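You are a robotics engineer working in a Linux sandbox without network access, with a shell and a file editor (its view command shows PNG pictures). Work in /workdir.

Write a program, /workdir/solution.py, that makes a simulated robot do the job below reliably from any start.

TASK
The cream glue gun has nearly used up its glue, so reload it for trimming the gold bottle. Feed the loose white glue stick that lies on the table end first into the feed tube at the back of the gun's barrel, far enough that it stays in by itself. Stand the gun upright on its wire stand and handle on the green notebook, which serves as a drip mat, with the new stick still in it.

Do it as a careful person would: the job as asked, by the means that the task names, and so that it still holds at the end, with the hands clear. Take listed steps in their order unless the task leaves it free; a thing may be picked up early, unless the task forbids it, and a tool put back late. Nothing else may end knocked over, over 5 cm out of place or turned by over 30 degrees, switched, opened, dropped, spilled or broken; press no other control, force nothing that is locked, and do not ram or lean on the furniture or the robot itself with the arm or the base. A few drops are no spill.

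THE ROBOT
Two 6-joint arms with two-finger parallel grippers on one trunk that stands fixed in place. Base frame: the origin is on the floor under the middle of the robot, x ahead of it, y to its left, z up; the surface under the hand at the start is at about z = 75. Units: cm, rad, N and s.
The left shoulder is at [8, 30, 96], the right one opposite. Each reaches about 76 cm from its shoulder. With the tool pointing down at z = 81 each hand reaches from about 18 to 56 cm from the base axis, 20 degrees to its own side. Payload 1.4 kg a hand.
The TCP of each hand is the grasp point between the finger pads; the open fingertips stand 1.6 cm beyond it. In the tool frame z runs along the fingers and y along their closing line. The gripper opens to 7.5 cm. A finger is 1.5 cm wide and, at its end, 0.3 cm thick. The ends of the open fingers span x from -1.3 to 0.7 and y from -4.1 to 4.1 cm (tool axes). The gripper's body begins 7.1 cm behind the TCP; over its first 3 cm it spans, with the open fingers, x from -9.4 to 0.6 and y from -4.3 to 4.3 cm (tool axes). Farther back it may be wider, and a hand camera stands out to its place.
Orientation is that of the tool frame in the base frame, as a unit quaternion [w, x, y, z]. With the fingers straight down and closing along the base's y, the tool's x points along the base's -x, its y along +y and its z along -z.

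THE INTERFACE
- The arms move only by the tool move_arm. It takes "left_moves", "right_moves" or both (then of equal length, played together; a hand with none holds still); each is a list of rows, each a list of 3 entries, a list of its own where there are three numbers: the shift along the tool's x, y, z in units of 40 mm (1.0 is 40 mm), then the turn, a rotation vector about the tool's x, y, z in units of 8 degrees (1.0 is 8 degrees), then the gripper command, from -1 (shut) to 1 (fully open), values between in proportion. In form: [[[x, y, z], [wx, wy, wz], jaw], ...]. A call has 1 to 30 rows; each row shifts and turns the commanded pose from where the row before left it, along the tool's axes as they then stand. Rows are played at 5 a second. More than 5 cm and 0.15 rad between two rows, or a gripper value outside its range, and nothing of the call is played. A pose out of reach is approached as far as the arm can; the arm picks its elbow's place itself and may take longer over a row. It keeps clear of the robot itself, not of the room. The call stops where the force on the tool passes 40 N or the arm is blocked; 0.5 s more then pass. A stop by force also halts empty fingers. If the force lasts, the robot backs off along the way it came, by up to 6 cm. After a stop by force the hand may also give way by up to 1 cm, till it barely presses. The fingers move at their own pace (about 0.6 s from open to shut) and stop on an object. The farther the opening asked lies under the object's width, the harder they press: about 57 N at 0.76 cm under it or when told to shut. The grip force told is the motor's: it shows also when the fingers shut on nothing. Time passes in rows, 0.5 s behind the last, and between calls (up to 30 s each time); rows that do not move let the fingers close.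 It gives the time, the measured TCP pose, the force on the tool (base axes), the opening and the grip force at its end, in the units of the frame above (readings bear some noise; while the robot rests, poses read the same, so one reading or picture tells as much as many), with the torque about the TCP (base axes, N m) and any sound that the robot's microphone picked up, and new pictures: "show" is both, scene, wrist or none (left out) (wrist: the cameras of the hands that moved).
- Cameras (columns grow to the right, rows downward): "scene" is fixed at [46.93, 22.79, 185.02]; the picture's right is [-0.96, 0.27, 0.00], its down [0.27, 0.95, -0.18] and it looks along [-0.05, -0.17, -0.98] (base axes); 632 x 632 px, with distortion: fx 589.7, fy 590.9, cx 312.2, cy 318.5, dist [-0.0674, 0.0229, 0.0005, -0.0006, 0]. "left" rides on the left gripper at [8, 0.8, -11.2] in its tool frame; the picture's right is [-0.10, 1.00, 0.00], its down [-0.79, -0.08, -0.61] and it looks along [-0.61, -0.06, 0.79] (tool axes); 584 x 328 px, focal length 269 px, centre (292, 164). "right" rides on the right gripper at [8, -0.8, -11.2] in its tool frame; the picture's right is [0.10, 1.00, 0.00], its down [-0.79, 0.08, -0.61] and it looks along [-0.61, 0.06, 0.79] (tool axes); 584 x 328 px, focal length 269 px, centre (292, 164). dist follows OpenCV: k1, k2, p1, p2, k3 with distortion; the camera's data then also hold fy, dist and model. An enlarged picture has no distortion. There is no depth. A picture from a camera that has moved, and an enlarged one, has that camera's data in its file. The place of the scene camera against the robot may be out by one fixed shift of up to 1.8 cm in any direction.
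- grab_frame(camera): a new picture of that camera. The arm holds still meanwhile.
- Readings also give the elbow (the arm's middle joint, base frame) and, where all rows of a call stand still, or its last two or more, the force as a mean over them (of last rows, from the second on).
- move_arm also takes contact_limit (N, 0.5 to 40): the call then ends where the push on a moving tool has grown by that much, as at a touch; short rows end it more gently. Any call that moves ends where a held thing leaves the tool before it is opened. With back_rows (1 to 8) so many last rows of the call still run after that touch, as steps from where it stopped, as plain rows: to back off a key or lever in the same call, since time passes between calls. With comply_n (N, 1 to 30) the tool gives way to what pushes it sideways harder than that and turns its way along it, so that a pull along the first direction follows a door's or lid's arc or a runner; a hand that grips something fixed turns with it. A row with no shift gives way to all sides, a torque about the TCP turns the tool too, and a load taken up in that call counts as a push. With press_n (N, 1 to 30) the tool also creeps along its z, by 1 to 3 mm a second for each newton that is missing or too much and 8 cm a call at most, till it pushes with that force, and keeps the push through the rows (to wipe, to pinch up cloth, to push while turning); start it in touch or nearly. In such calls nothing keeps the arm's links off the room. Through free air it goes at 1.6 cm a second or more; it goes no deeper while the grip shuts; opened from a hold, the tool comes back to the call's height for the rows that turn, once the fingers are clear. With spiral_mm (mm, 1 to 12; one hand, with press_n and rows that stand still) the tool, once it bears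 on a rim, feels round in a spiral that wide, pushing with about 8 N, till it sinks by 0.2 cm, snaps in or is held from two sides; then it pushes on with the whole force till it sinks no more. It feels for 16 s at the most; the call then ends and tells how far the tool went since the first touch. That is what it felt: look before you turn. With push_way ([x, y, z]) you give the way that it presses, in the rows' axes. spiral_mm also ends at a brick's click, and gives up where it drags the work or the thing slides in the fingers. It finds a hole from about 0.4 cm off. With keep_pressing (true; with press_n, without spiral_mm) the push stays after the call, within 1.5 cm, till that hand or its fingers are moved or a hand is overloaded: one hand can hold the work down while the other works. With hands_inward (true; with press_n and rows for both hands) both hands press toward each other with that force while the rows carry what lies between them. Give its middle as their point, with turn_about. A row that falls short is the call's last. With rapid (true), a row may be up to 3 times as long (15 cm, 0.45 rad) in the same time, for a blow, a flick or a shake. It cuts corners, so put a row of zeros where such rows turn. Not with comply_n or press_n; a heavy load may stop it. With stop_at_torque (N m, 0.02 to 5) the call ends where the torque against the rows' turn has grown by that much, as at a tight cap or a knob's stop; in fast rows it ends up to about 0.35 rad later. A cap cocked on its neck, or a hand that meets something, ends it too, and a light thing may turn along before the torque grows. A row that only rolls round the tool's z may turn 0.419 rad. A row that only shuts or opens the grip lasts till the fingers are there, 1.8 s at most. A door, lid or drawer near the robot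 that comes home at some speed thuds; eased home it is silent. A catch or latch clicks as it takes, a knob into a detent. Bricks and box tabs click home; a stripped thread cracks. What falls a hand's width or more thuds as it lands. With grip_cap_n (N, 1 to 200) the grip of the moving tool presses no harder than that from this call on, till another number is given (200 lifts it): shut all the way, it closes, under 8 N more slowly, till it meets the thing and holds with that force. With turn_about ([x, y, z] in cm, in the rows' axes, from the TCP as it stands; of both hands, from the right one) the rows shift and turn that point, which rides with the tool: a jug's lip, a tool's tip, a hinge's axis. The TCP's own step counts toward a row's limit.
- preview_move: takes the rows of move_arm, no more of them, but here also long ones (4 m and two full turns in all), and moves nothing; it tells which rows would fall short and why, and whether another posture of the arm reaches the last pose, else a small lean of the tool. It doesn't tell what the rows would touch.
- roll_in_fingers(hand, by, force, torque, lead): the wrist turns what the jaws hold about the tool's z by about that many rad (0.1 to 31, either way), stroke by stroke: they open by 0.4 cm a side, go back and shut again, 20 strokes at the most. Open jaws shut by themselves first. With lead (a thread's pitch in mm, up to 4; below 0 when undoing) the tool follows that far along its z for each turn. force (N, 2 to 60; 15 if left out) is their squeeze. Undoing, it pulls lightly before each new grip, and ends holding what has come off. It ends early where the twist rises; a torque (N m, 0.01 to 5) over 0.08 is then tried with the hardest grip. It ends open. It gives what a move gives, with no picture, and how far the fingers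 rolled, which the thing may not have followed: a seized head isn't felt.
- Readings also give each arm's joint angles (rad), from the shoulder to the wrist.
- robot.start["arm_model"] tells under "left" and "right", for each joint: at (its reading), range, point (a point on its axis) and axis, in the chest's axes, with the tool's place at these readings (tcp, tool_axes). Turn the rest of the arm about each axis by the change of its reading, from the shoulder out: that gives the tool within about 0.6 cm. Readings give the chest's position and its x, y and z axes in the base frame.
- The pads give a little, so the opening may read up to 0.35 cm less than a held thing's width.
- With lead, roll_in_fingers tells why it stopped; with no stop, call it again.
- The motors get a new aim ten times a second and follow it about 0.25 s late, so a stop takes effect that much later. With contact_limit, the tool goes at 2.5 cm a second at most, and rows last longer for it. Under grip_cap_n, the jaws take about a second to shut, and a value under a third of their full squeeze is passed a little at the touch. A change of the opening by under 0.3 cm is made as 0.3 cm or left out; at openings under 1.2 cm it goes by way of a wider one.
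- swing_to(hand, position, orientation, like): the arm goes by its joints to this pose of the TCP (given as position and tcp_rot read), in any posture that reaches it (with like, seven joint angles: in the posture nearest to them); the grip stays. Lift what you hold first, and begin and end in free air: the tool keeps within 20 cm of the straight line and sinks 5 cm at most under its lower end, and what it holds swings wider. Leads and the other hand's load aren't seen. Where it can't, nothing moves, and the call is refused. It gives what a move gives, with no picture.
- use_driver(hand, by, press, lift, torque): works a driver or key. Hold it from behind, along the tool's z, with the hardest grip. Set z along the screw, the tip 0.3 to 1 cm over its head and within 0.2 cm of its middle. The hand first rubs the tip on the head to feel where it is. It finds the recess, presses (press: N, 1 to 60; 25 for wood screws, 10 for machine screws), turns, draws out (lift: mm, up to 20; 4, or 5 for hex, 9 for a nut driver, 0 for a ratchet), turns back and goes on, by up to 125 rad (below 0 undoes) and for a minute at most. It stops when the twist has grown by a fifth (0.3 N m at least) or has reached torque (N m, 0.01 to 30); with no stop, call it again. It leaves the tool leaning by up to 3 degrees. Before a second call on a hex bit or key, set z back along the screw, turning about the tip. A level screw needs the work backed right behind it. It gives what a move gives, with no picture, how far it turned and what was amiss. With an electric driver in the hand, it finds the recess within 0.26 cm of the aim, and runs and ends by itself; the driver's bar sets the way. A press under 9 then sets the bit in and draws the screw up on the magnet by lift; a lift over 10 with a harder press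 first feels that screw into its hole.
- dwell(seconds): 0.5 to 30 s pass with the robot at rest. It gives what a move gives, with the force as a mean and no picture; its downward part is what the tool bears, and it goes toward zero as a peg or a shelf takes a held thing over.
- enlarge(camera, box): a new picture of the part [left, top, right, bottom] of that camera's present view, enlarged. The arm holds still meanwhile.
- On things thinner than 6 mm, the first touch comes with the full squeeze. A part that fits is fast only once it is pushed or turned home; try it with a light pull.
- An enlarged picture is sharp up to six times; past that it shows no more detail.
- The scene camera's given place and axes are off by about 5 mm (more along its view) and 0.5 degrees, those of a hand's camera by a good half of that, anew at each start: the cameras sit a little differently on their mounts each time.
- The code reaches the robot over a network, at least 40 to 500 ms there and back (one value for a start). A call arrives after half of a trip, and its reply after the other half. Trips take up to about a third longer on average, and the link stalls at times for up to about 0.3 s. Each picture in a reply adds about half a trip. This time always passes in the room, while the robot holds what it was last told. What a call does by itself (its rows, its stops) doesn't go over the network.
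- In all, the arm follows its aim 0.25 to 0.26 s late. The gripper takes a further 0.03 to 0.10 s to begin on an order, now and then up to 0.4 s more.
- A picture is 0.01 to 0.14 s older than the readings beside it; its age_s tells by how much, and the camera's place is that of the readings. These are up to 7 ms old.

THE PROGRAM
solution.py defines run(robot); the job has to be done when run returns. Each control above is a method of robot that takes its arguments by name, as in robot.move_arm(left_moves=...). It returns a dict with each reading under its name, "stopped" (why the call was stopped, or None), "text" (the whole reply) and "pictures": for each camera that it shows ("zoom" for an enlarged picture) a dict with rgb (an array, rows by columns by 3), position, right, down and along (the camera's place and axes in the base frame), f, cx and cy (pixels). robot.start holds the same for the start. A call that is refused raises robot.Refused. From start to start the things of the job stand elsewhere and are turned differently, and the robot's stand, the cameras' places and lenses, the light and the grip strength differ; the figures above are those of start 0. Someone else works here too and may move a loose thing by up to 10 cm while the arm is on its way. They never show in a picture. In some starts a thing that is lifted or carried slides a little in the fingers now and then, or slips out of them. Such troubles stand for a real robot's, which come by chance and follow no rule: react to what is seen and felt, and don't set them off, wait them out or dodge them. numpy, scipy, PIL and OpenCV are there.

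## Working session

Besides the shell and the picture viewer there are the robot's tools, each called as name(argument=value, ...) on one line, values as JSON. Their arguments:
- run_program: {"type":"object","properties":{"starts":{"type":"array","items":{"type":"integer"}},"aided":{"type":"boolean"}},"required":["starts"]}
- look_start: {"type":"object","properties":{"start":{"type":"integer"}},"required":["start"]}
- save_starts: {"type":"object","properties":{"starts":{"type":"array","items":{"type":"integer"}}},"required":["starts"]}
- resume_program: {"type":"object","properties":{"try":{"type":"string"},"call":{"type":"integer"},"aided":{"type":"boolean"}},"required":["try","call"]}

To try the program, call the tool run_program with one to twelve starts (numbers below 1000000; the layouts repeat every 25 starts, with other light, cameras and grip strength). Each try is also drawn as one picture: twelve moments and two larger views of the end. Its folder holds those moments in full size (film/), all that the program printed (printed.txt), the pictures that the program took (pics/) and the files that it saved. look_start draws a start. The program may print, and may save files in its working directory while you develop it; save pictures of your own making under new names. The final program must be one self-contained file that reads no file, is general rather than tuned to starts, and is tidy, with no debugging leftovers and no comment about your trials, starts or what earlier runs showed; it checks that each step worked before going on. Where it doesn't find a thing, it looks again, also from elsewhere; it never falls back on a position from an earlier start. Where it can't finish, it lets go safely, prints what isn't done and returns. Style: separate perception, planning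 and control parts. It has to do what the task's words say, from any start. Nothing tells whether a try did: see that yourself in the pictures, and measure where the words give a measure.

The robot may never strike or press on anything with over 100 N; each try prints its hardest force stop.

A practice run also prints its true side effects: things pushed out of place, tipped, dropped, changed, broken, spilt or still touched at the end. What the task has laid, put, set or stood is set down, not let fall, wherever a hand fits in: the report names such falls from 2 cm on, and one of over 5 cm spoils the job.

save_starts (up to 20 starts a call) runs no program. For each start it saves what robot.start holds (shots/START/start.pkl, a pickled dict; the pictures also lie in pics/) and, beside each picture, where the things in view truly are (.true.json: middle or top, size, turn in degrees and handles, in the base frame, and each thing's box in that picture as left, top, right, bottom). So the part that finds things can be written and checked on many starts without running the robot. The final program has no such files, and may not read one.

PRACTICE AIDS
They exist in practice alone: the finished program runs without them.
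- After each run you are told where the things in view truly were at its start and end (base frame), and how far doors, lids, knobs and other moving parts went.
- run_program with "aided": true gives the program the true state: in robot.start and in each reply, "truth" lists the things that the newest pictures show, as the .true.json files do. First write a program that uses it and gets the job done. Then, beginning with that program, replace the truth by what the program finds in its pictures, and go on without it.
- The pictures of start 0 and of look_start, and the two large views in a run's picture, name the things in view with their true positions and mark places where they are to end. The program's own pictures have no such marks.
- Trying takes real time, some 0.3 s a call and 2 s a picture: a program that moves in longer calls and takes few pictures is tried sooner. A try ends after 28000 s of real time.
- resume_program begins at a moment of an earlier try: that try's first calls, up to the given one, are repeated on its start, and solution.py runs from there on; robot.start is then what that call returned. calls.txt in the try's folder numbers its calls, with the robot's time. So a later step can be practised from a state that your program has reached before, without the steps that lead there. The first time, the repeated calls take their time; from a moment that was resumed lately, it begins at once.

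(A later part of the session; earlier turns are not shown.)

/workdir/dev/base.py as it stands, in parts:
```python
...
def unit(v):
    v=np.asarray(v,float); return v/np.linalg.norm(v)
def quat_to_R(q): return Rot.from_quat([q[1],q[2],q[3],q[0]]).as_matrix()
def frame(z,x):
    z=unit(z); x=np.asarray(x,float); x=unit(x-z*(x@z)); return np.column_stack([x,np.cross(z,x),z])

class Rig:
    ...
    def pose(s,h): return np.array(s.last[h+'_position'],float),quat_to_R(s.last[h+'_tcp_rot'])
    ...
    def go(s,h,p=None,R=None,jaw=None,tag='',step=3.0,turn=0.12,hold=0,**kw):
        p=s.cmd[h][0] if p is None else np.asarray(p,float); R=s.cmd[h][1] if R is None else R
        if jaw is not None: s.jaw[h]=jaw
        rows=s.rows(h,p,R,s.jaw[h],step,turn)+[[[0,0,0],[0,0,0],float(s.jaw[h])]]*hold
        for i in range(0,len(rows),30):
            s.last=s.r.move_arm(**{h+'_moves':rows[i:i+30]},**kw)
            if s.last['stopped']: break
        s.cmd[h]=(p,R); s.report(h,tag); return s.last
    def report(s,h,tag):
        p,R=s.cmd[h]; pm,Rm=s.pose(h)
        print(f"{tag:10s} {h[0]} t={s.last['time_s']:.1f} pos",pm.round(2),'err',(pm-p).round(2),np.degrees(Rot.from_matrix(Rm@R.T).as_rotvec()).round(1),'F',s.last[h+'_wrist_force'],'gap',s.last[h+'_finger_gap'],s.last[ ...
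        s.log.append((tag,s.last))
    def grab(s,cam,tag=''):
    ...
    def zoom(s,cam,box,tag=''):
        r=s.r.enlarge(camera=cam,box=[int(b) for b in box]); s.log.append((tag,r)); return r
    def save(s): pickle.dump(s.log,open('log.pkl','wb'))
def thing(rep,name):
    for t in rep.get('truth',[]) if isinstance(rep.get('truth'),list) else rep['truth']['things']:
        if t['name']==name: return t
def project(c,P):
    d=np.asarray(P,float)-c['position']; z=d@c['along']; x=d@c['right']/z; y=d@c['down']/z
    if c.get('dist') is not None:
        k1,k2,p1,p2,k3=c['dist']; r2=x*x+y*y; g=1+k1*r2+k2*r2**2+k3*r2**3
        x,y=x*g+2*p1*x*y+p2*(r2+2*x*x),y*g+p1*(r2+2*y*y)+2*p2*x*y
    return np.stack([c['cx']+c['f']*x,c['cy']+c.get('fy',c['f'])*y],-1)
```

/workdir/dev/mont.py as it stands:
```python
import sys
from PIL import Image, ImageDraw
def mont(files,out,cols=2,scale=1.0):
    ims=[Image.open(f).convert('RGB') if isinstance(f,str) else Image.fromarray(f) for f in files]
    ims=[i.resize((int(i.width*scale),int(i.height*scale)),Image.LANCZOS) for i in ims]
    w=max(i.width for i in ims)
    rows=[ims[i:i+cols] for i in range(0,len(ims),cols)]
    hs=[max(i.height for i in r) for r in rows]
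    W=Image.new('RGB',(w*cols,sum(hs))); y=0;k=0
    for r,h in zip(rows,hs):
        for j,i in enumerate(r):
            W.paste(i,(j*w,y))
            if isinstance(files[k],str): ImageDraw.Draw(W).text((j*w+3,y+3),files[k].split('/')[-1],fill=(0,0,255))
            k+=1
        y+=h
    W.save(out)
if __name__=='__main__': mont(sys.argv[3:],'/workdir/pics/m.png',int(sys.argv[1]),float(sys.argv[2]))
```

View /workdir/pics/m.png

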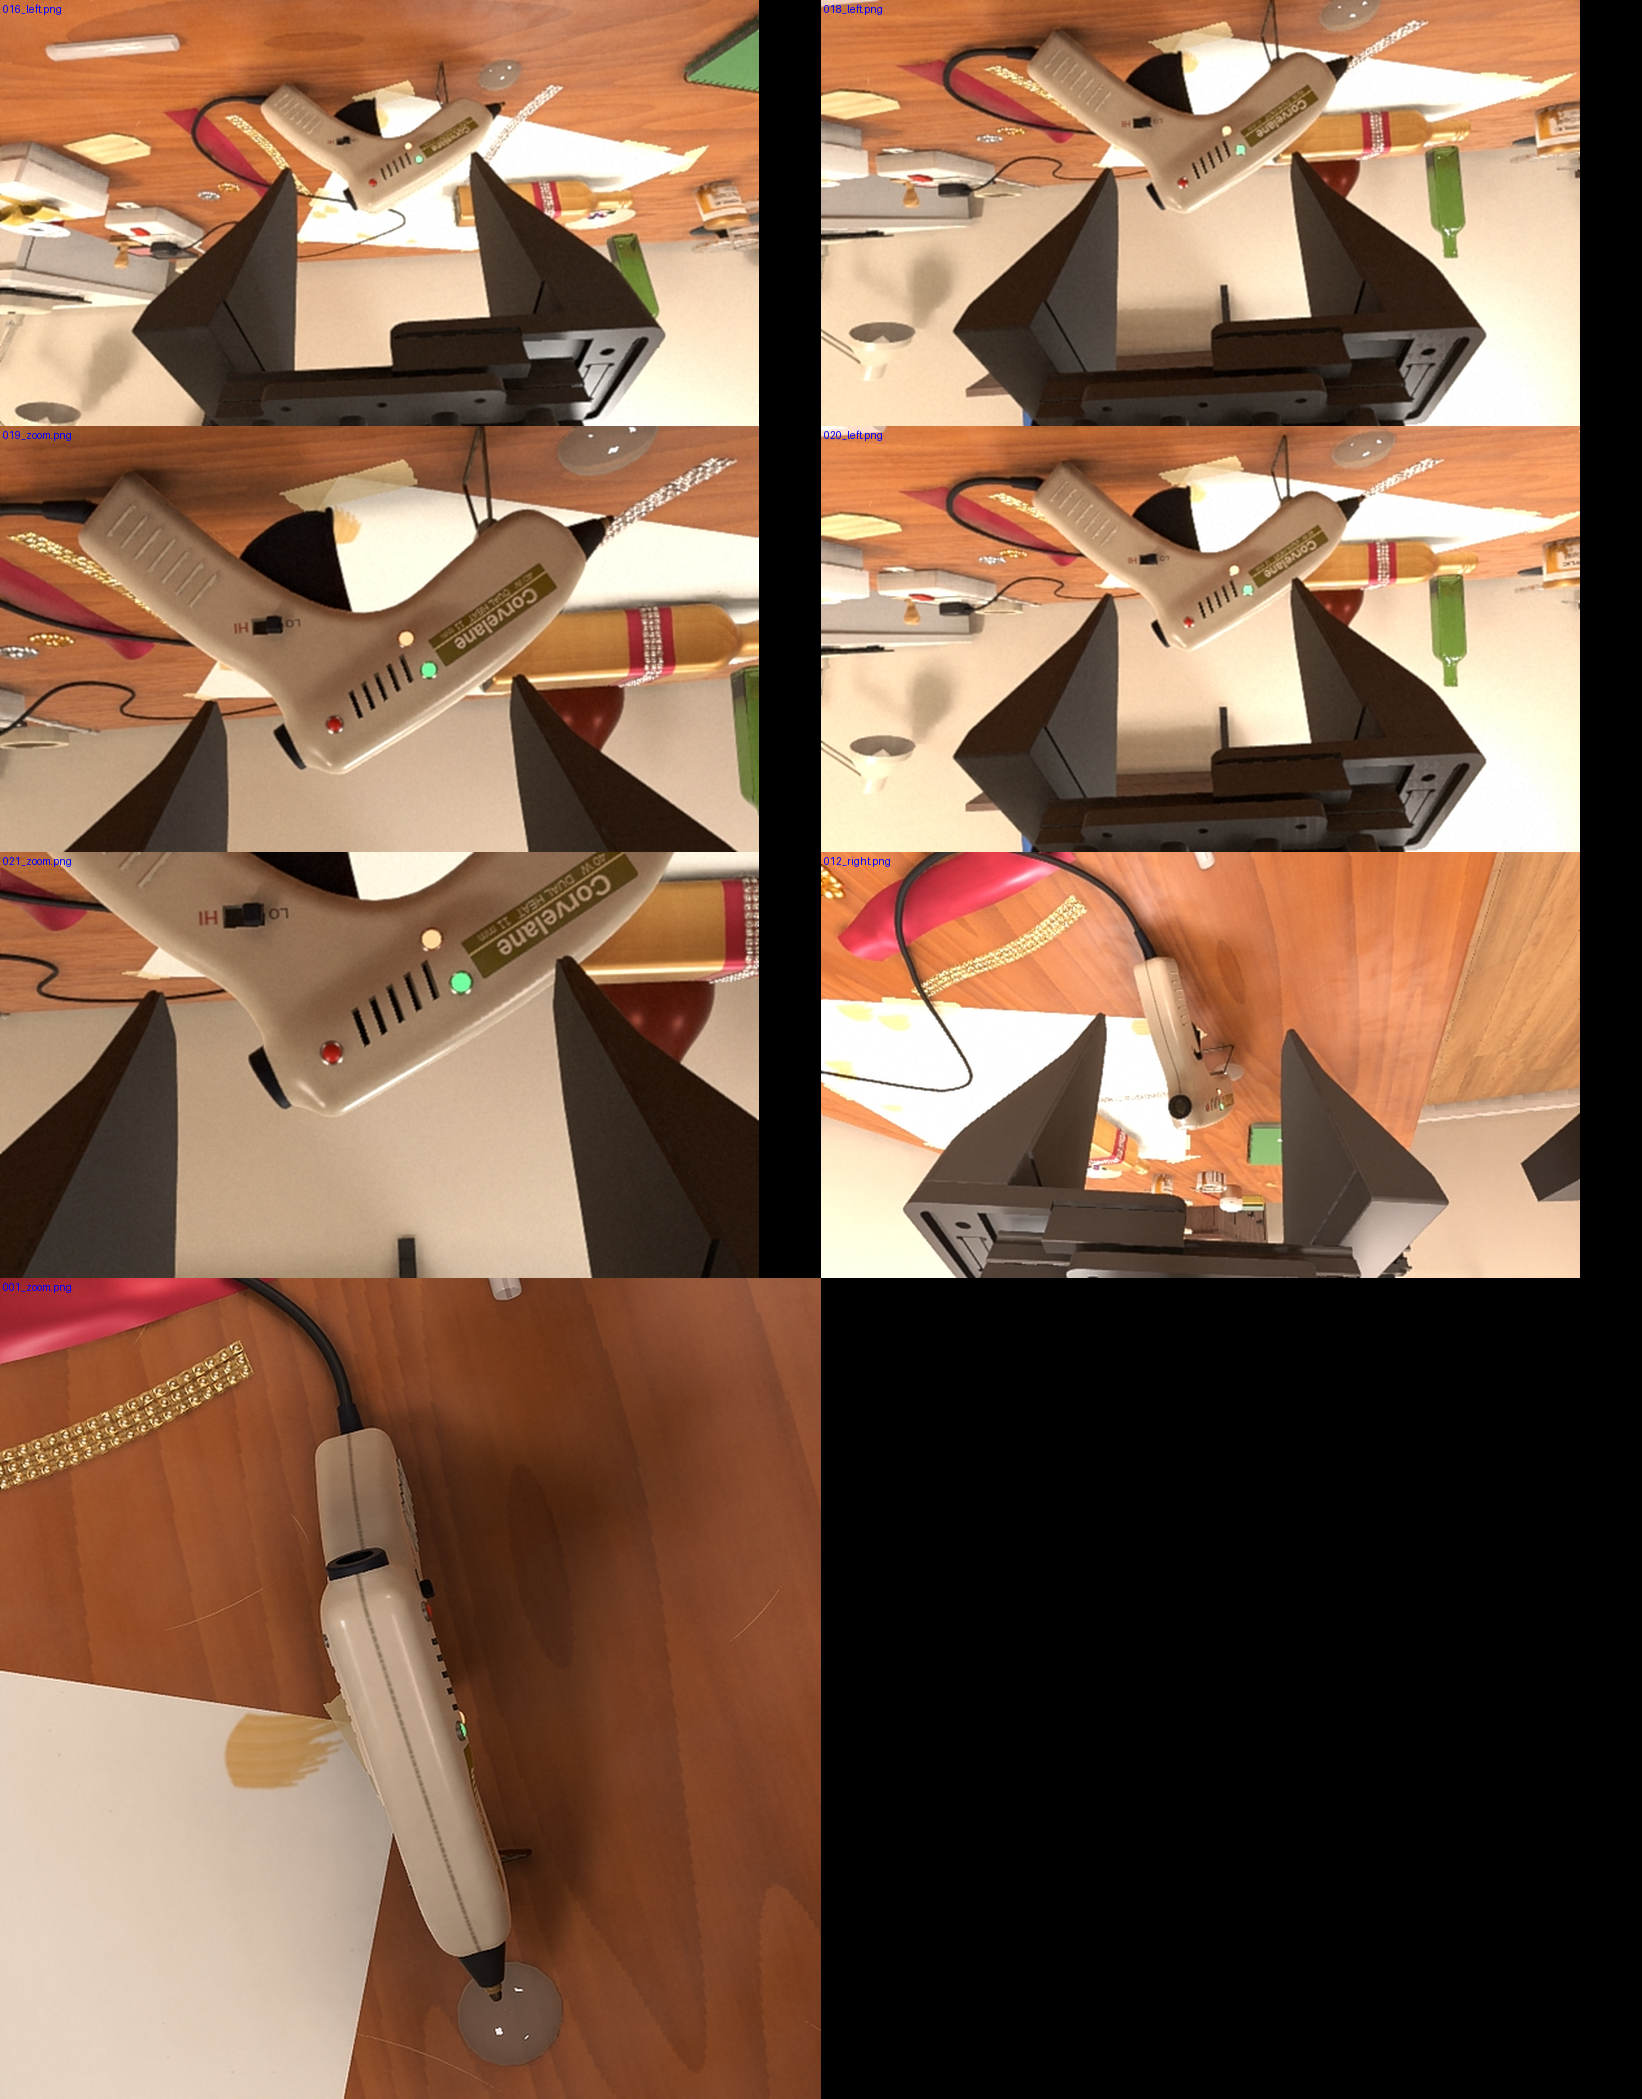

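```bash
cd /workdir; cat > dev/kin.py <<'EOF'
import numpy as np
from scipy.spatial.transform import Rotation as Rot
def rodrigues(axis,a):
    x,y,z=axis; K=np.array([[0,-z,y],[z,0,-x],[-y,x,0]])
    return np.eye(3)+np.sin(a)*K+(1-np.cos(a))*K@K
class Arm:
    def __init__(s,m,chest):
        keep=[i for i,a in enumerate(m['axis']) if np.linalg.norm(a)>.5]; s.keep=keep
        s.q0=np.array(m['at'])[keep]; s.rng=np.array(m['range'])[keep]
        s.pt=np.array(m['point'])[keep]+chest; ax=np.array(m['axis'])[keep]; s.ax=ax/np.linalg.norm(ax,axis=1)[:,None]
        s.tcp=np.array(m['tcp'])+chest; s.R0=Rot.from_matrix(np.array(m['tool_axes']).T).as_matrix()
    def fk(s,q):
        R=np.eye(3); t=np.zeros(3); P=[];A=[]
        for p,a,d in zip(s.pt,s.ax,q-s.q0):
            P.append(R@p+t);A.append(R@a); Q=rodrigues(a,d); t=t+R@(p-Q@p); R=R@Q
        return R@s.tcp+t,R@s.R0,np.array(P),np.array(A)
    def ik(s,p,R):
        """closed form; returns joints or None"""
        # wrist centre: crossing of the last two axes
        a5,a6=s.ax[4],s.ax[5]
        w0=s.pt[5]+a6*((s.pt[4]-s.pt[5])@a6)
        w=p+R@(s.R0.T@(w0-s.tcp))
        b=s.pt[0]; n0=s.ax[1]; d0=np.cross(n0,[0,0,1])
        az=np.arctan2(w[1]-b[1],w[0]-b[0]); q=np.zeros(6)
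        q[0]=s.q0[0]+(az-np.arctan2(d0[1],d0[0]))*s.ax[0][2]
        d=np.array([np.cos(az),np.sin(az),0]); n=np.array([-d[1],d[0],0]); z=R[:,2]
        lean=np.arctan2(z@d,-z[2]); link=d*np.sin(lean)-np.array([0,0,np.cos(lean)])
        L4=np.linalg.norm(w0-s.pt[3]); j4=w-L4*link
        pl=lambda v,dd:np.array([(v-b)@dd,v[2]])
        S,E,W=pl(s.pt[1],d0),pl(s.pt[2],d0),pl(s.pt[3],d0); T=pl(j4,d)-S
        l1,l2=np.linalg.norm(E-S),np.linalg.norm(W-E); r=np.linalg.norm(T)
        c=(r*r-l1*l1-l2*l2)/(2*l1*l2)
        if abs(c)>1: return None
        bend=np.arccos(c); ang=lambda v:np.arctan2(v[0],v[1])
        u=ang(T)-np.arctan2(l2*np.sin(bend),l1+l2*np.cos(bend))
        du=u-ang(E-S); db=bend-(ang(W-E)-ang(E-S))
        q[1]=s.q0[1]+du; q[2]=s.q0[2]+db
        q[3]=s.q0[3]+((np.pi-lean)-ang(pl(w0,d0)-W)%(2*np.pi))-du-db
        q[4:]=s.q0[4:]
        for j,k in((4,2),(5,0)):
            _,Rc,_,A=s.fk(q); a=A[j]; u=Rc[:,k]-a*(a@Rc[:,k]); v=R[:,k]-a*(a@R[:,k])
            q[j]+=np.arctan2(np.cross(u,v)@a,u@v)
        return q
    def margin(s,p,R):
        q=s.ik(np.asarray(p,float),R)
        return -9 if q is None else min((q-s.rng[:,0]).min(),(s.rng[:,1]-q).min())
EOF
cat > dev/t1.py <<'EOF'
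import sys; sys.path.insert(0,'/workdir/dev')
from base import *; from kin import *
L=pickle.load(open('/workdir/runs/002_start0/log.pkl','rb')); st=L[0][1]
A={h:Arm(st['arm_model'][h],np.array(st['chest position'])) for h in('left','right')}
for t,r in L:
    if 'left_position' in r and t in('back0','back2','side0','side2'):
        for h in A:
            q=np.array(r[h+'_joint angles'])[A[h].keep]; p,R,_,_=A[h].fk(q)
            print(t,h,(p-r[h+'_position']).round(2),(A[h].ik(np.array(r[h+'_position']),quat_to_R(r[h+'_tcp_rot']))-q).round(3))
# left grasp across the barrel thickness
for gx in(52,57,62):
  for name,P in(('front',[gx,0.5,80.6]),('mid',[gx,-3.5,83]),):
    for sx in(1,-1):
      for roll in (0,15):
        out=[]
        for a in range(0,100,10):
            z=np.array([0,-np.sin(np.radians(a)),-np.cos(np.radians(a))]); x=sx*np.cross([1,0,0],z)
            R=Rot.from_rotvec(np.radians(roll)*np.array([0,-1,0])).as_matrix()@frame(z,x)
            out.append(A['left'].margin(P,R))
        print(gx,name,'cam +y' if sx>0 else 'cam -y',roll,np.round(out,2))
# gun outline on plane x=57
D=dict(L)
def hit(c,u,x0):
    d=c['along']+c['right']*(u[0]-c['cx'])/c['f']+c['down']*(u[1]-c['cy'])/c['f']; return c['position']+d*(x0-c['position'][0])/d[0]
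c=D['side1z']['pictures']['zoom']
for n,u,x0 in(('switch',(272,625),55.3),('mouth',(287,750),57),('foot',(130,473),56),('nozzle',(612,520),57),('pivot',(485,525),57),('top',(338,773),57),('red',(334,724),55.3),('green',(428,670),55.3),('amber',(406,638),55.3),('crotch',(365,612),56),('trig',(331,509),57)):
    print(n,hit(c,(u[0]/1.3,(u[1]-426)/1.3),x0).round(2))
EOF
python3 dev/t1.py
```

```text
back0 left [-0.01  0.   -0.  ] [ 0.     0.001 -0.001  0.001  0.001  0.   ]
back0 right [-0.   -0.    0.03] [-0.     0.002 -0.002  0.002 -0.001 -0.001]
back2 left [-0.01  0.   -0.  ] [ 0.     0.001 -0.001  0.001  0.001  0.   ]
back2 right [-0.03  0.   -0.03] [-0.     0.004 -0.008  0.008  0.    -0.002]
side0 left [-0.04 -0.03 -0.01] [-0.    -0.     0.001 -0.001  0.002 -0.001]
side0 right [-0.01 -0.03 -0.02] [ 0.001  0.    -0.001  0.001 -0.    -0.001]
side2 left [-0.    0.01  0.02] [ 0.     0.001 -0.    -0.    -0.     0.001]
side2 right [-0.   -0.03 -0.02] [ 0.001 -0.    -0.     0.001 -0.    -0.001]
52 front cam +y 0 [-9.   -9.    0.34  0.62  0.83  0.75  0.59  0.44  0.31  0.24]
52 front cam +y 15 [0.43 0.72 0.93 1.04 1.03 0.86 0.68 0.51 0.35 0.24]
52 front cam -y 0 [-0.01  0.03  0.06  0.08  0.08  0.05 -0.02 -0.18 -0.51 -1.08]
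52 front cam -y 15 [-0.04  0.02  0.06  0.09  0.09  0.08  0.03 -0.08 -0.33 -0.82]
52 mid cam +y 0 [-9.   -9.   -9.    0.4   0.73  0.79  0.63  0.49  0.37  0.32]
52 mid cam +y 15 [-9.    0.45  0.76  0.98  1.08  0.91  0.74  0.57  0.43  0.32]
52 mid cam -y 0 [-9.   -0.04 -0.01 -0.   -0.02 -0.06 -0.14 -0.32 -0.63 -1.08]
52 mid cam -y 15 [-0.1  -0.05 -0.01  0.01  0.01 -0.01 -0.07 -0.19 -0.42 -0.82]
57 front cam +y 0 [-9.   -9.   -9.   -9.   -9.    0.7   0.57  0.42  0.28  0.21]
57 front cam +y 15 [-9.   -9.    0.7   0.91  0.98  0.84  0.66  0.48  0.33  0.22]
57 front cam -y 0 [-9.   -9.   -9.    0.11  0.11  0.09  0.02 -0.13 -0.46 -1.08]
57 front cam -y 15 [ 0.01  0.06  0.1   0.12  0.13  0.12  0.07 -0.04 -0.29 -0.82]
57 mid cam +y 0 [-9.   -9.   -9.   -9.   -9.    0.36  0.61  0.46  0.34  0.28]
57 mid cam +y 15 [-9.   -9.   -9.    0.65  0.91  0.88  0.7   0.54  0.39  0.29]
57 mid cam -y 0 [-9.   -9.   -9.   -9.    0.03 -0.01 -0.1  -0.26 -0.59 -1.08]
57 mid cam -y 15 [-9.   -0.    0.03  0.05  0.05  0.03 -0.03 -0.15 -0.39 -0.82]
62 front cam +y 0 [-9.   -9.   -9.   -9.   -9.   -9.   -9.   -9.    0.26  0.19]
62 front cam +y 15 [-9.   -9.   -9.   -9.    0.48  0.72  0.64  0.46  0.31  0.2 ]
62 front cam -y 0 [-9.   -9.   -9.   -9.   -9.   -9.   -9.   -9.   -0.42 -9.  ]
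62 front cam -y 15 [-9.   -9.    0.13  0.15  0.16  0.14  0.1  -0.01 -0.26 -9.  ]
62 mid cam +y 0 [-9.   -9.   -9.   -9.   -9.   -9.   -9.   -9.    0.32  0.26]
62 mid cam +y 15 [-9.   -9.   -9.   -9.   -9.    0.39  0.68  0.51  0.37  0.26]
62 mid cam -y 0 [-9.   -9.   -9.   -9.   -9.   -9.   -9.   -9.   -0.55 -9.  ]
62 mid cam -y 15 [-9.   -9.   -9.   -9.    0.09  0.06  0.01 -0.11 -0.36 -9.  ]
switch [55.3  -9.44 81.1 ]
mouth [57.   -9.52 85.85]
foot [ 56.   -15.05  73.87]
nozzle [57.    4.6  77.56]
pivot [57.   -0.54 77.2 ]
top [57.   -7.48 86.99]
red [55.3  -7.31 85.2 ]
green [55.3  -3.55 83.45]
amber [55.3  -4.28 82.13]
crotch [56.   -5.79 80.71]
trig [57.   -6.89 75.8 ]
```

```bash
cd /workdir; cat > dev/t2.py <<'EOF'
import sys; sys.path.insert(0,'/workdir/dev')
from base import *; from kin import *
L=pickle.load(open('/workdir/runs/002_start0/log.pkl','rb')); st=L[0][1]
A={h:Arm(st['arm_model'][h],np.array(st['chest position'])) for h in('left','right')}
def grip(d,a,roll,side):
    d=unit(d); n=unit(np.cross(d,[0,0,1])); dn=np.cross(d,n)   # dn: down, perpendicular to stick
    a=np.radians(a); r=np.radians(roll); dn=dn*np.cos(r)+n*np.sin(r)
    return frame(dn*np.cos(a)+d*np.sin(a),side*d)
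for side in(-1,1):
  for a in(0,15,30):
    print('side',side,'a',a)
    for gx in(52,62):
        o=[];o2=[]
        for roll in(0,10,20,30,45,60,75,90):
            R=grip([0,.857,-.515],a,roll,side); o.append(min(A['right'].margin(np.array([gx,-9.6,87])+np.array([0,-.857,.515])*k-1.1*R[:,2],R) for k in(3,10)))
        for roll in(0,10,20,30):
            R=grip([0,1,0],a,roll,side); o2.append(A['right'].margin(np.array([gx-7,-29,75.5])-1.1*R[:,2],R))
        print('  ',gx,np.round(o,2),np.round(o2,2))
EOF
python3 dev/t2.py
```

```text
side -1 a 0
   52 [-9.   -9.    0.22  0.62  0.61  0.35  0.11 -0.1 ] [0.63 0.64 0.64 0.64]
   62 [-9.   -9.   -9.   -9.    0.48  0.26  0.07 -0.05] [0.52 0.6  0.61 0.6 ]
side -1 a 15
   52 [-9.    0.06  0.47  0.69  0.51  0.32  0.13 -0.01] [0.51 0.51 0.51 0.51]
   62 [-9.   -9.   -9.    0.51  0.42  0.25  0.09 -0.03] [0.5 0.5 0.5 0.5]
side -1 a 30
   52 [-9.    0.29  0.58  0.58  0.42  0.25  0.09 -0.04] [0.37 0.36 0.35 0.35]
   62 [-9.   -9.   -9.    0.51  0.36  0.2   0.05 -0.06] [0.39 0.39 0.38 0.38]
side 1 a 0
   52 [-9.   -0.03  0.09  0.2   0.41  0.65  0.48 -0.09] [0.58 0.58 0.59 0.59]
   62 [-9.   -9.   -9.    0.32  0.52  0.74  0.67  0.2 ] [0.53 0.56 0.56 0.56]
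side 1 a 15
   52 [-9.    0.16  0.25  0.35  0.52  0.71  0.61  0.18] [0.69 0.71 0.72 0.72]
   62 [-9.   -9.   -9.    0.43  0.6   0.77  0.87  0.44] [0.49 0.66 0.67 0.66]
side 1 a 30
   52 [0.05 0.28 0.37 0.47 0.62 0.78 0.74 0.49] [0.75 0.85 0.86 0.87]
   62 [-9.   -9.   -9.    0.52  0.67  0.82  0.95  0.73] [0.38 0.72 0.78 0.78]
```

```bash
cd /workdir; cat >> dev/base.py <<'EOF'
def grip(d,a,roll,side=1):
    d=unit(d); n=unit(np.cross(d,[0,0,1])); dn=np.cross(d,n)
    a=np.radians(a); r=np.radians(roll); dn=dn*np.cos(r)+n*np.sin(r)
    return frame(dn*np.cos(a)+d*np.sin(a),side*d)
EOF
cat > dev/e2.py <<'EOF'
def run(robot):
    g=Rig(robot)
    try:
        gun=np.array(thing(robot.start,'glue gun')['centre']); gx=gun[0]
        S=np.array(thing(robot.start,'glue stick')['centre'])
        print(robot.preview_move(right_moves=[[[0,0,0],[0,0,0],1]])['text'])
        R=grip([0,1,0],25,10); P=S+[0,-2.5,0]-1.1*R[:,2]
        g.go('right',P+[0,3,7],R,jaw=0,tag='above',show='wrist')
        g.go('right',P+[0,0,2.5],R,tag='above',show='wrist',hold=2)
        print(thing(g.last,'glue stick'))
        for dz in(1.5,1,.5,0,-.5,-1):
            g.go('right',P+[0,0,dz],R,tag=f'dz{dz}',hold=3)
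        g.go('right',P+[0,0,-.3],R,tag='rel',hold=3,show='wrist')
        g.go('right',jaw=-1,tag='shut',hold=3,show='wrist')
        g.go('right',P+[0,0,8],R,tag='lift',hold=2,show='wrist')
        print(thing(g.last,'glue stick'))
        d=unit([0,.857,-.515]); M=np.array([gx,-9.63,86.96]); R=grip(d,25,50); P=M-d*(7.5+2)-1.1*R[:,2]
        g.go('right',P+[-2,-2,1],R,tag='pre0')
        g.go('right',P,R,tag='pre',hold=3,show='both')
        print(thing(g.last,'glue stick'))
        a=np.radians(30); RS=frame([np.sin(a),0,-np.cos(a)],[-1,0,0])
        g.go('left',[40,28,95],tag='lup')
        g.go('left',[gx-14,0,85],RS,tag='side0',show='wrist')
        for ax in range(3):
            for k in (1,2,3,4,5,4,3,2,1,0):
                g.go('right',P+np.eye(3)[ax]*k*.1,tag=f's{ax}_{k}')
        for k in range(4):
            g.last=robot.dwell(seconds=2); g.report('right','dwell')
    finally: g.save()
EOF
cat dev/base.py dev/e2.py > solution.py
```

```text
(no output)
```

run_program(starts=[0], aided=true)

```text
start 0: the program ran to its end; ended at 59 s after 50 calls; force stops 0; side effects: none; picture: runs/003_start0/film.png
truly, at the start (base frame, cm): glue stick middle [50.0, -27.0, 75.5], turned 0.0 degrees; glue gun feed tube top [57.0, -6.2, 84.9], turned 0.0 degrees; glue gun middle [57.0, -7.3, 81.4], turned -90.0 degrees; notebook middle [54.6, 34.2, 75.6], turned 164.0 degrees; glue gun trigger middle [57.0, -8.4, 79.4], slid to -0.0 (shut 0.0, open 1.4); wooden gift tag middle [64.5, -39.0, 75.1], turned -78.0 degrees; red satin ribbon middle [70.0, -26.6, 75.2], its own corners [[58.4, -25.2, 75.0], [58.7, -28.9, 75.0], [81.4, -27.5, 75.7], [81.4, -24.2, 75.1]], 100% lying open; gold rhinestone strip middle [71.4, -20.9, 75.1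], its own corners [[60.1, -21.8, 75.1], [60.3, -23.2, 75.1], [82.9, -20.7, 75.1], [82.7, -19.2, 75.1]], 100% lying open; box lid middle [67.5, -51.0, 80.2], turned -84.0 degrees; wire stand middle [57.0, -0.8, 76.0], turned to -0.0 degrees (shut 0.0, open 62.0); gift box middle [67.5, -51.0, 77.6], turned -84.0 degrees; silver rhinestone strip middle [70.2, 8.0, 75.1], its own corners [[59.6, 11.7, 75.1], [59.2, 10.2, 75.1], [81.1, 5.1, 75.1], [81.5, 6.6, 75.1]], 100% lying open; gold rosette middle [77.5, -31.0, 75.4], turned -80.0 degrees; silver rosette middle [80.0, -35.5, 75.4], turned -60.0 degrees; glue stick cup middle [66.5, -63.5, 78.0], turned -90.0 degrees
truly, at the end (base frame, cm): glue stick middle [47.4, -22.0, 75.6], turned -180.0 degrees; glue gun feed tube top [57.0, -6.2, 84.9], turned 0.0 degrees; glue gun middle [57.0, -7.3, 81.4], turned -90.0 degrees; notebook middle [54.6, 34.2, 75.6], turned 164.0 degrees; glue gun trigger middle [57.0, -8.4, 79.4], slid to -0.0 (shut 0.0, open 1.4); wire stand middle [57.0, -0.8, 76.0], turned to -0.0 degrees (shut 0.0, open 62.0); gold rhinestone strip middle [71.4, -20.9, 75.1], its own corners [[60.1, -21.8, 75.1], [60.3, -23.2, 75.1], [82.9, -20.7, 75.1], [82.7, -19.2, 75.1]], 100% lying open; red satin ribbon middle [70.0, -26.6, 75.2], its own corners [[58.4, -25.2, 75.0], [58.7, -28.9, 75.0], [81.4, -27.5, 75.7], [81.4, -24.2, 75.1]], 100% lying open; wooden gift tag middle [64.5, -39.0, 75.1], turned -78.0 degrees; silver rhinestone strip middle [70.2, 8.0, 75.1], its own corners [[59.6, 11.7, 75.1], [59.2, 10.2, 75.1], [81.1, 5.1, 75.1], [81.5, 6.6, 75.1]], 100% lying open; gold rosette middle [77.5, -31.0, 75.4], turned -80.0 degrees; silver rosette middle [80.0, -35.5, 75.4], turned -60.0 degrees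; box lid middle [67.5, -51.0, 80.2], turned -84.0 degrees; gift box middle [67.5, -51.0, 77.6], turned -84.0 degrees
truly, parts that move: glue gun trigger slides from 0 (shut) to 14 (open) mm: -0 at the start, -0 to -0 on the way, -0 at the end; wire stand turns from 0 (shut) to 62 (open) degrees: -0 at the start, -0 to -0 on the way, -0 at the end; red socket switch turns from -11 (shut) to 11 (open) degrees: 11 at the start, 11 to 11 on the way, 11 at the end
 92.5 ] err [ 0.   -0.09 -0.14] [-0.1  0.4  0.1] F [1.1, -0.5, 0.1] gap 0.0 43.9 
s1_5       r t=36.8 pos [ 56.23 -17.4   92.51] err [-0.01 -0.06 -0.13] [-0.1  0.4  0.1] F [1.9, -1.4, -0.3] gap 0.0 43.5 
s1_4       r t=37.6 pos [ 56.23 -17.47  92.51] err [-0.01 -0.03 -0.13] [-0.1  0.4  0.1] F [0.1, 0.3, -0.3] gap 0.0 43.7 
s1_3       r t=38.4 pos [ 56.26 -17.59  92.5 ] err [ 0.02 -0.05 -0.14] [-0.1  0.4 -0. ] F [-2.2, -0.2, -0.5] gap 0.0 43.7 
s1_2       r t=39.1 pos [ 56.25 -17.55  92.51] err [ 0.01  0.09 -0.13] [-0.1  0.4  0.1] F [1.1, -0.2, 0.3] gap 0.0 43.8 
s1_1       r t=39.9 pos [ 56.26 -17.62  92.5 ] err [ 0.02  0.12 -0.14] [-0.1  0.4 -0. ] F [2.1, 0.9, 0.3] gap 0.0 43.6 
s1_0       r t=40.7 pos [ 56.28 -17.72  92.48] err [ 0.04  0.12 -0.16] [-0.1  0.3 -0.1] F [0.6, 1.7, -0.6] gap 0.0 44.2 
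s2_1       r t=41.5 pos [ 56.27 -17.71  92.48] err [ 0.03  0.13 -0.26] [-0.1  0.3 -0.1] F [1.5, 0.8, 0.3] gap 0.0 44.0 
s2_2       r t=42.2 pos [ 56.28 -17.76  92.49] err [ 0.04  0.08 -0.35] [-0.1  0.3 -0.1] F [3.5, 0.9, 0.2] gap 0.0 43.0 
s2_3       r t=43.0 pos [ 56.28 -17.77  92.49] err [ 0.04  0.07 -0.45] [-0.1  0.3 -0.1] F [-0.8, 0.0, -0.7] gap 0.0 43.4 
s2_4       r t=43.8 pos [ 56.21 -17.78  92.44] err [-0.03  0.06 -0.6 ] [-0.   0.6 -0.2] F [-0.3, 0.0, -1.9] gap 0.0 44.1 
s2_5       r t=44.5 pos [ 56.21 -17.78  92.44] err [-0.03  0.06 -0.7 ] [-0.   0.6 -0.2] F [1.1, 0.8, -2.4] gap 0.0 44.3 
s2_4       r t=45.3 pos [ 56.21 -17.78  92.45] err [-0.03  0.06 -0.59] [-0.   0.6 -0.2] F [0.2, -0.5, -1.2] gap 0.0 43.4 
s2_3       r t=46.1 pos [ 56.21 -17.75  92.44] err [-0.03  0.09 -0.5 ] [-0.1  0.6 -0. ] F [1.7, 0.0, -0.2] gap 0.0 43.9 
s2_2       r t=46.9 pos [ 56.21 -17.78  92.45] err [-0.03  0.06 -0.39] [-0.   0.6 -0.2] F [3.0, 0.9, 0.0] gap 0.0 43.2 
s2_1       r t=47.6 pos [ 56.22 -17.8   92.44] err [-0.02  0.04 -0.3 ] [-0.   0.6 -0.2] F [1.2, 0.7, -1.7] gap 0.0 43.7 
s2_0       r t=48.4 pos [ 56.23 -17.77  92.43] err [-0.01  0.07 -0.21] [-0.1  0.5 -0.1] F [0.9, 0.5, 0.6] gap 0.0 43.5 
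dwell      r t=51.0 pos [ 56.23 -17.8   92.42] err [-0.01  0.04 -0.22] [-0.1  0.5 -0.1] F [3.2, -0.3, 1.0] gap 0.0 43.8 
dwell      r t=53.5 pos [ 56.22 -17.8   92.42] err [-0.02  0.04 -0.22] [-0.2  0.5 -0.2] F [2.0, 1.4, 0.2] gap 0.0 44.0 
dwell      r t=56.1 pos [ 56.21 -17.81  92.41] err [-0.03  0.03 -0.23] [-0.2  0.5 -0.2] F [2.4, 0.9, 0.5] gap 0.0 44.1 
dwell      r t=58.6 pos [ 56.21 -17.81  92.4 ] err [-0.03  0.03 -0.24] [-0.2  0.5 -0.2] F [1.4, 0.7, 0.5] gap 0.0 43.5
```

```bash
cd /workdir/runs/003_start0; head -36 printed.txt | cut -c1-260; ls pics | grep png | tr '\n' ' '; cd pics; python3 /workdir/dev/mont.py 3 1 $(ls *.png | grep -v ^000 | grep -v scene) $(ls *scene.png | tail -1)
```

```text
every row is in reach
above      r t=3.6 pos [ 49.94 -27.02  83.62] err [ 0.11 -0.06  0.14] [-0.8 -0.5  0.6] F [5.5, -0.7, -0.2] gap 3.8 0.1 
above      r t=5.0 pos [ 49.49 -30.03  79.  ] err [-0.34 -0.07  0.02] [-0.6  0.5  0.1] F [-3.6, 2.2, 1.9] gap 3.8 0.0 
{'name': 'glue stick', 'centre': [47.4, -22.0, 75.6], 'size': [1.1, 1.1, 10.0], 'yaw': -180.0, 'tilt': 90, 'foot_top_z': [74.8, 76.3]}
dz1.5      r t=6.4 pos [ 49.73 -30.09  78.24] err [-0.1  -0.13  0.26] [-0.7  0.1  0.1] F [-3.2, 0.9, 1.8] gap 3.8 0.0 
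dz1        r t=7.8 pos [ 49.83 -30.11  77.79] err [ 0.   -0.15  0.31] [-0.8 -0.2  0.2] F [-2.2, -0.1, 1.1] gap 3.8 0.1 
dz0.5      r t=9.2 pos [ 49.84 -30.11  77.3 ] err [ 0.01 -0.15  0.32] [-0.7 -0.2  0.1] F [-1.7, 0.8, 0.4] gap 3.8 0.1 
dz0        r t=10.6 pos [ 49.85 -30.12  76.86] err [ 0.02 -0.16  0.38] [-0.7 -0.3  0.1] F [-1.3, -0.1, 3.0] gap 3.8 0.0 
dz-0.5     r t=11.9 pos [ 49.85 -30.07  76.84] err [ 0.02 -0.11  0.86] [-0.6 -0.2  0.1] F [-3.1, 0.7, 3.0] gap 3.8 0.5 
dz-1       r t=13.3 pos [ 49.87 -30.    76.84] err [ 0.04 -0.04  1.36] [ 0.5 -0.2 -0.1] F [-5.8, 0.1, 6.3] gap 3.8 0.2 
rel        r t=14.7 pos [ 49.87 -29.99  76.87] err [ 0.04 -0.03  0.69] [ 0.5 -0.2 -0.1] F [-1.1, -0.3, 2.5] gap 3.8 0.3 
shut       r t=16.3 pos [ 50.05 -30.05  76.81] err [ 0.22 -0.09  0.63] [ 0.4 -0.7 -0. ] F [-1.1, -0.4, 2.2] gap 0.0 43.9 
lift       r t=17.9 pos [ 49.69 -29.84  83.92] err [-0.14  0.12 -0.56] [ 0.8  0.4 -0.1] F [1.6, -0.2, -1.2] gap 0.0 43.3 
{'name': 'glue stick', 'centre': [47.4, -22.0, 75.6], 'size': [1.1, 1.1, 10.0], 'yaw': -180.0, 'tilt': 90, 'foot_top_z': [74.8, 76.3]}
pre0       r t=20.1 pos [ 54.28 -19.88  93.08] err [ 0.04 -0.04 -0.56] [ 0.3  1.  -0.3] F [0.6, -0.8, -0.6] gap 0.0 43.3 
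pre        r t=21.4 pos [ 55.88 -17.85  92.63] err [-0.36 -0.01 -0.01] [0.  0.4 0.1] F [-4.6, -0.6, -0.6] gap 0.0 43.7 
{'name': 'glue stick', 'centre': [47.4, -22.0, 75.6], 'size': [1.1, 1.1, 10.0], 'yaw': -180.0, 'tilt': 90, 'foot_top_z': [74.8, 76.3]}
lup        l t=22.7 pos [39.98 28.16 94.29] err [-0.02  0.16 -0.71] [ 0.   1.1 -0.1] F [-1.0, 0.8, -2.4] gap 7.5 0.0 
side0      l t=25.2 pos [4.279e+01 8.000e-02 8.534e+01] err [-0.21  0.08  0.34] [-0.1  0.3 -0.1] F [1.6, 0.3, -0.2] gap 7.5 0.0 
s0_1       r t=26.1 pos [ 56.04 -17.83  92.59] err [-0.3   0.01 -0.05] [0.  0.4 0.1] F [-4.3, -0.9, -0.3] gap 0.0 43.7 
s0_2       r t=26.8 pos [ 56.21 -17.85  92.71] err [-0.23 -0.01  0.07] [-0.   0.2  0.2] F [-4.8, -1.5, -0.7] gap 0.0 43.4 
s0_3       r t=27.6 pos [ 56.28 -17.83  92.72] err [-0.26  0.01  0.08] [-0.1  0.2  0.1] F [-4.6, -0.3, -0.1] gap 0.0 42.9 
s0_4       r t=28.4 pos [ 56.33 -17.83  92.63] err [-0.31  0.01 -0.01] [-0.   0.2  0. ] F [-7.4, -1.3, -0.2] gap 0.0 43.7 
s0_5       r t=29.1 pos [ 56.46 -17.79  92.71] err [-0.28  0.05  0.07] [-0.   0.1  0.1] F [-4.8, -0.9, -0.4] gap 0.0 43.6 
s0_4       r t=29.9 pos [ 56.46 -17.8   92.72] err [-0.18  0.04  0.08] [-0.   0.1  0.1] F [-1.9, -1.2, -0.2] gap 0.0 44.0 
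s0_3       r t=30.7 pos [ 56.46 -17.8   92.72] err [-0.08  0.04  0.08] [-0.   0.1  0.1] F [-1.8, -0.1, 0.5] gap 0.0 43.8 
s0_2       r t=31.4 pos [ 56.45 -17.78  92.73] err [0.01 0.06 0.09] [-0.   0.1  0.1] F [-0.5, -0.5, 0.4] gap 0.0 44.0 
s0_1       r t=32.2 pos [ 56.45 -17.78  92.72] err [0.11 0.06 0.08] [-0.   0.1  0.1] F [0.0, -0.2, 0.2] gap 0.0 43.6 
s0_0       r t=33.0 pos [ 56.39 -17.82  92.63] err [ 0.15  0.02 -0.01] [0.  0.1 0.1] F [3.2, 0.7, 0.5] gap 0.0 43.7 
s1_1       r t=33.8 pos [ 56.33 -17.75  92.58] err [ 0.09 -0.01 -0.06] [-0.   0.3  0.2] F [1.1, 0.1, 0.7] gap 0.0 43.6 
s1_2       r t=34.5 pos [ 56.27 -17.67  92.52] err [ 0.03 -0.03 -0.12] [-0.1  0.4  0.1] F [5.4, 0.3, 1.3] gap 0.0 44.1 
s1_3       r t=35.3 pos [ 56.27 -17.66  92.5 ] err [ 0.03 -0.12 -0.14] [-0.1  0.4  0.1] F [1.2, -0.5, -0.7] gap 0.0 43.7 
s1_4       r t=36.1 pos [ 56.24 -17.53  92.5 ] err [ 0.   -0.09 -0.14] [-0.1  0.4  0.1] F [1.1, -0.5, 0.1] gap 0.0 43.9 
s1_5       r t=36.8 pos [ 56.23 -17.4   92.51] err [-0.01 -0.06 -0.13] [-0.1  0.4  0.1] F [1.9, -1.4, -0.3] gap 0.0 43.5 
s1_4       r t=37.6 pos [ 56.23 -17.47  92.51] err [-0.01 -0.03 -0.13] [-0.1  0.4  0.1] F [0.1, 0.3, -0.3] gap 0.0 43.7 
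s1_3       r t=38.4 pos [ 56.26 -17.59  92.5 ] err [ 0.02 -0.05 -0.14] [-0.1  0.4 -0. ] F [-2.2, -0.2, -0.5] gap 0.0 43.7 
000_left.png 000_right.png 000_scene.png 002_right.png 003_right.png 012_right.png 013_right.png 015_right.png 017_right.png 017_scene.png 019_left.png 
```

View /workdir/pics/m.png

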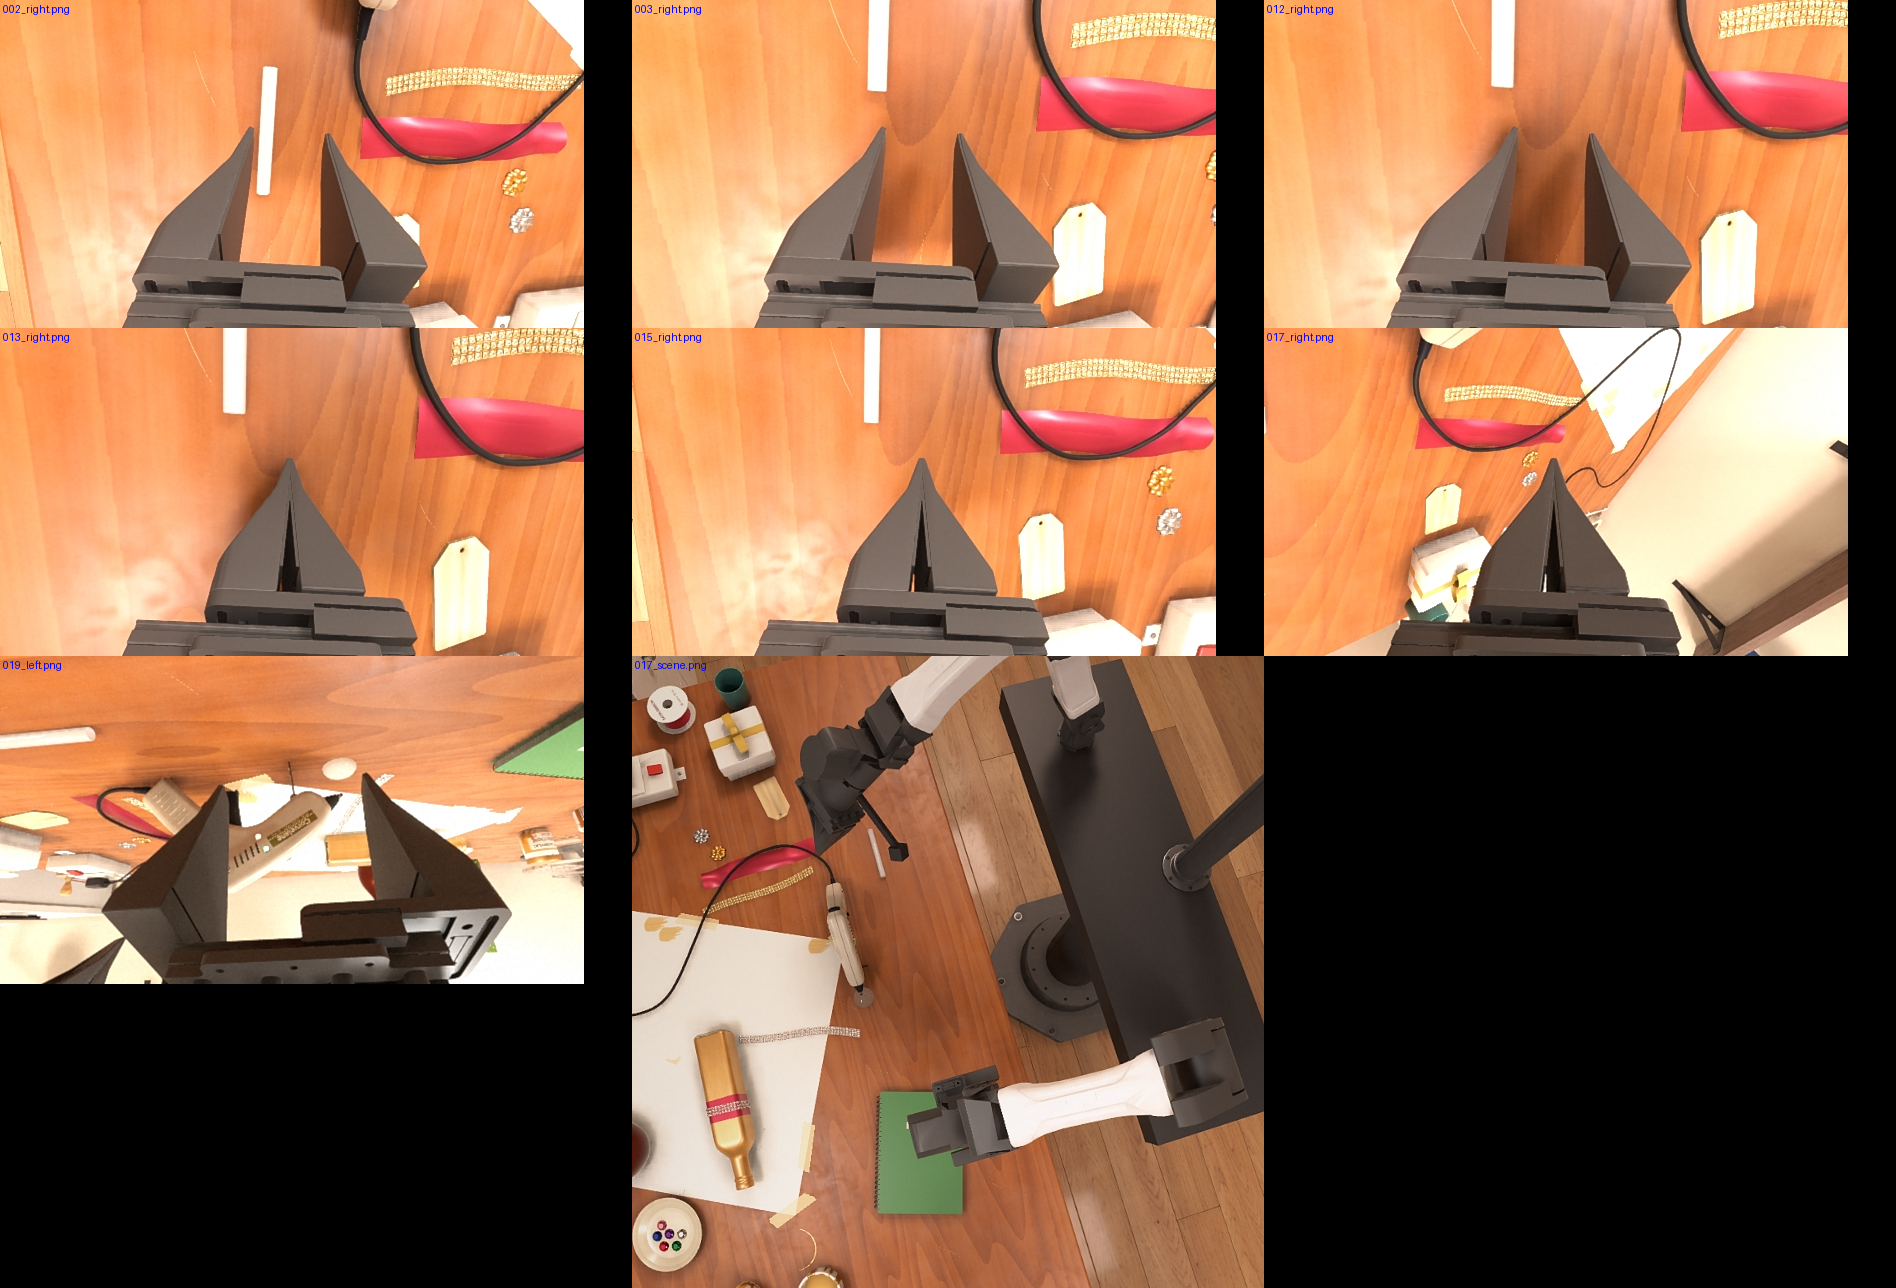

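```bash
cd /workdir; sed -i "s/s.log.append((tag,s.last))\$/s.log.append((tag,dict(s.last,cmd=dict(s.cmd))))/" dev/base.py; grep -n "cmd=dict" dev/base.py
cat > dev/e3.py <<'EOF'
def run(robot):
    g=Rig(robot); st=robot.start
    A={h:Arm(st['arm_model'][h],np.array(st['chest position'])) for h in('left','right')}
    def jq(h='right'):
        q=np.array(g.last[h+'_joint angles'])[A[h].keep]; print('     q',q,'cmd-q',((A[h].ik(*g.cmd[h])-q)*1000).round(0),'ik-q',((A[h].ik(*g.pose(h))-q)*1000).round(0))
    try:
        gun=np.array(thing(robot.start,'glue gun')['centre']); gx=gun[0]
        S=np.array(thing(robot.start,'glue stick')['centre'])
        for k in range(4):
            R=grip([0,1,0],25,10); P=S+[0,-.3,0]-1.1*R[:,2]
            g.go('right',P+[0,0,3],R,jaw=0,tag='above',show='wrist',hold=2)
            t=thing(g.last,'glue stick'); print(t)
            if np.linalg.norm(S-t['centre'])<.2: break
            S=np.array(t['centre'])
        g.go('right',P+[0,0,-.4],R,tag='down',step=1,hold=3,show='wrist')
        g.go('right',jaw=-1,tag='shut',hold=3,show='wrist'); print(thing(g.last,'glue stick'))
        g.go('right',P+[0,0,8],R,tag='lift',hold=2,show='wrist')
        print(thing(g.last,'glue stick'))
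        d=unit([0,.857,-.515]); M=np.array([gx,-9.63,86.96]); R=grip(d,25,60); P=M-d*(5.3+2.5)-1.1*R[:,2]
        g.go('right',P+[-2,-3,1],R,tag='pre0')
        g.go('right',P,R,tag='pre',hold=3,show='both'); jq()
        print(thing(g.last,'glue stick'))
        u=project(robot.start['pictures']['scene'],M)
        g.zoom('scene',[u[0]-52,u[1]-52,u[0]+52,u[1]+52],'sz')
        g.zoom('right',[200,0,380,100],'rz')
        q0=A['right'].ik(P-d*3,R)
        g.go('right',P-d*3,R,tag='bk')
        for j in range(6):
            amp=[.012,.02,.03,.08,.08,.08][j]
            for k in (.25,.5,.75,1,.5,0,-.25,-.5,-.75,-1,0):
                p,Rr,_,_=A['right'].fk(q0+np.eye(6)[j]*k*amp)
                g.go('right',p,Rr,tag=f'j{j}_{k}'); jq()
    finally: g.save()
EOF
cat dev/base.py dev/kin.py dev/e3.py > solution.py
```

```text
36:        s.log.append((tag,dict(s.last,cmd=dict(s.cmd))))
```

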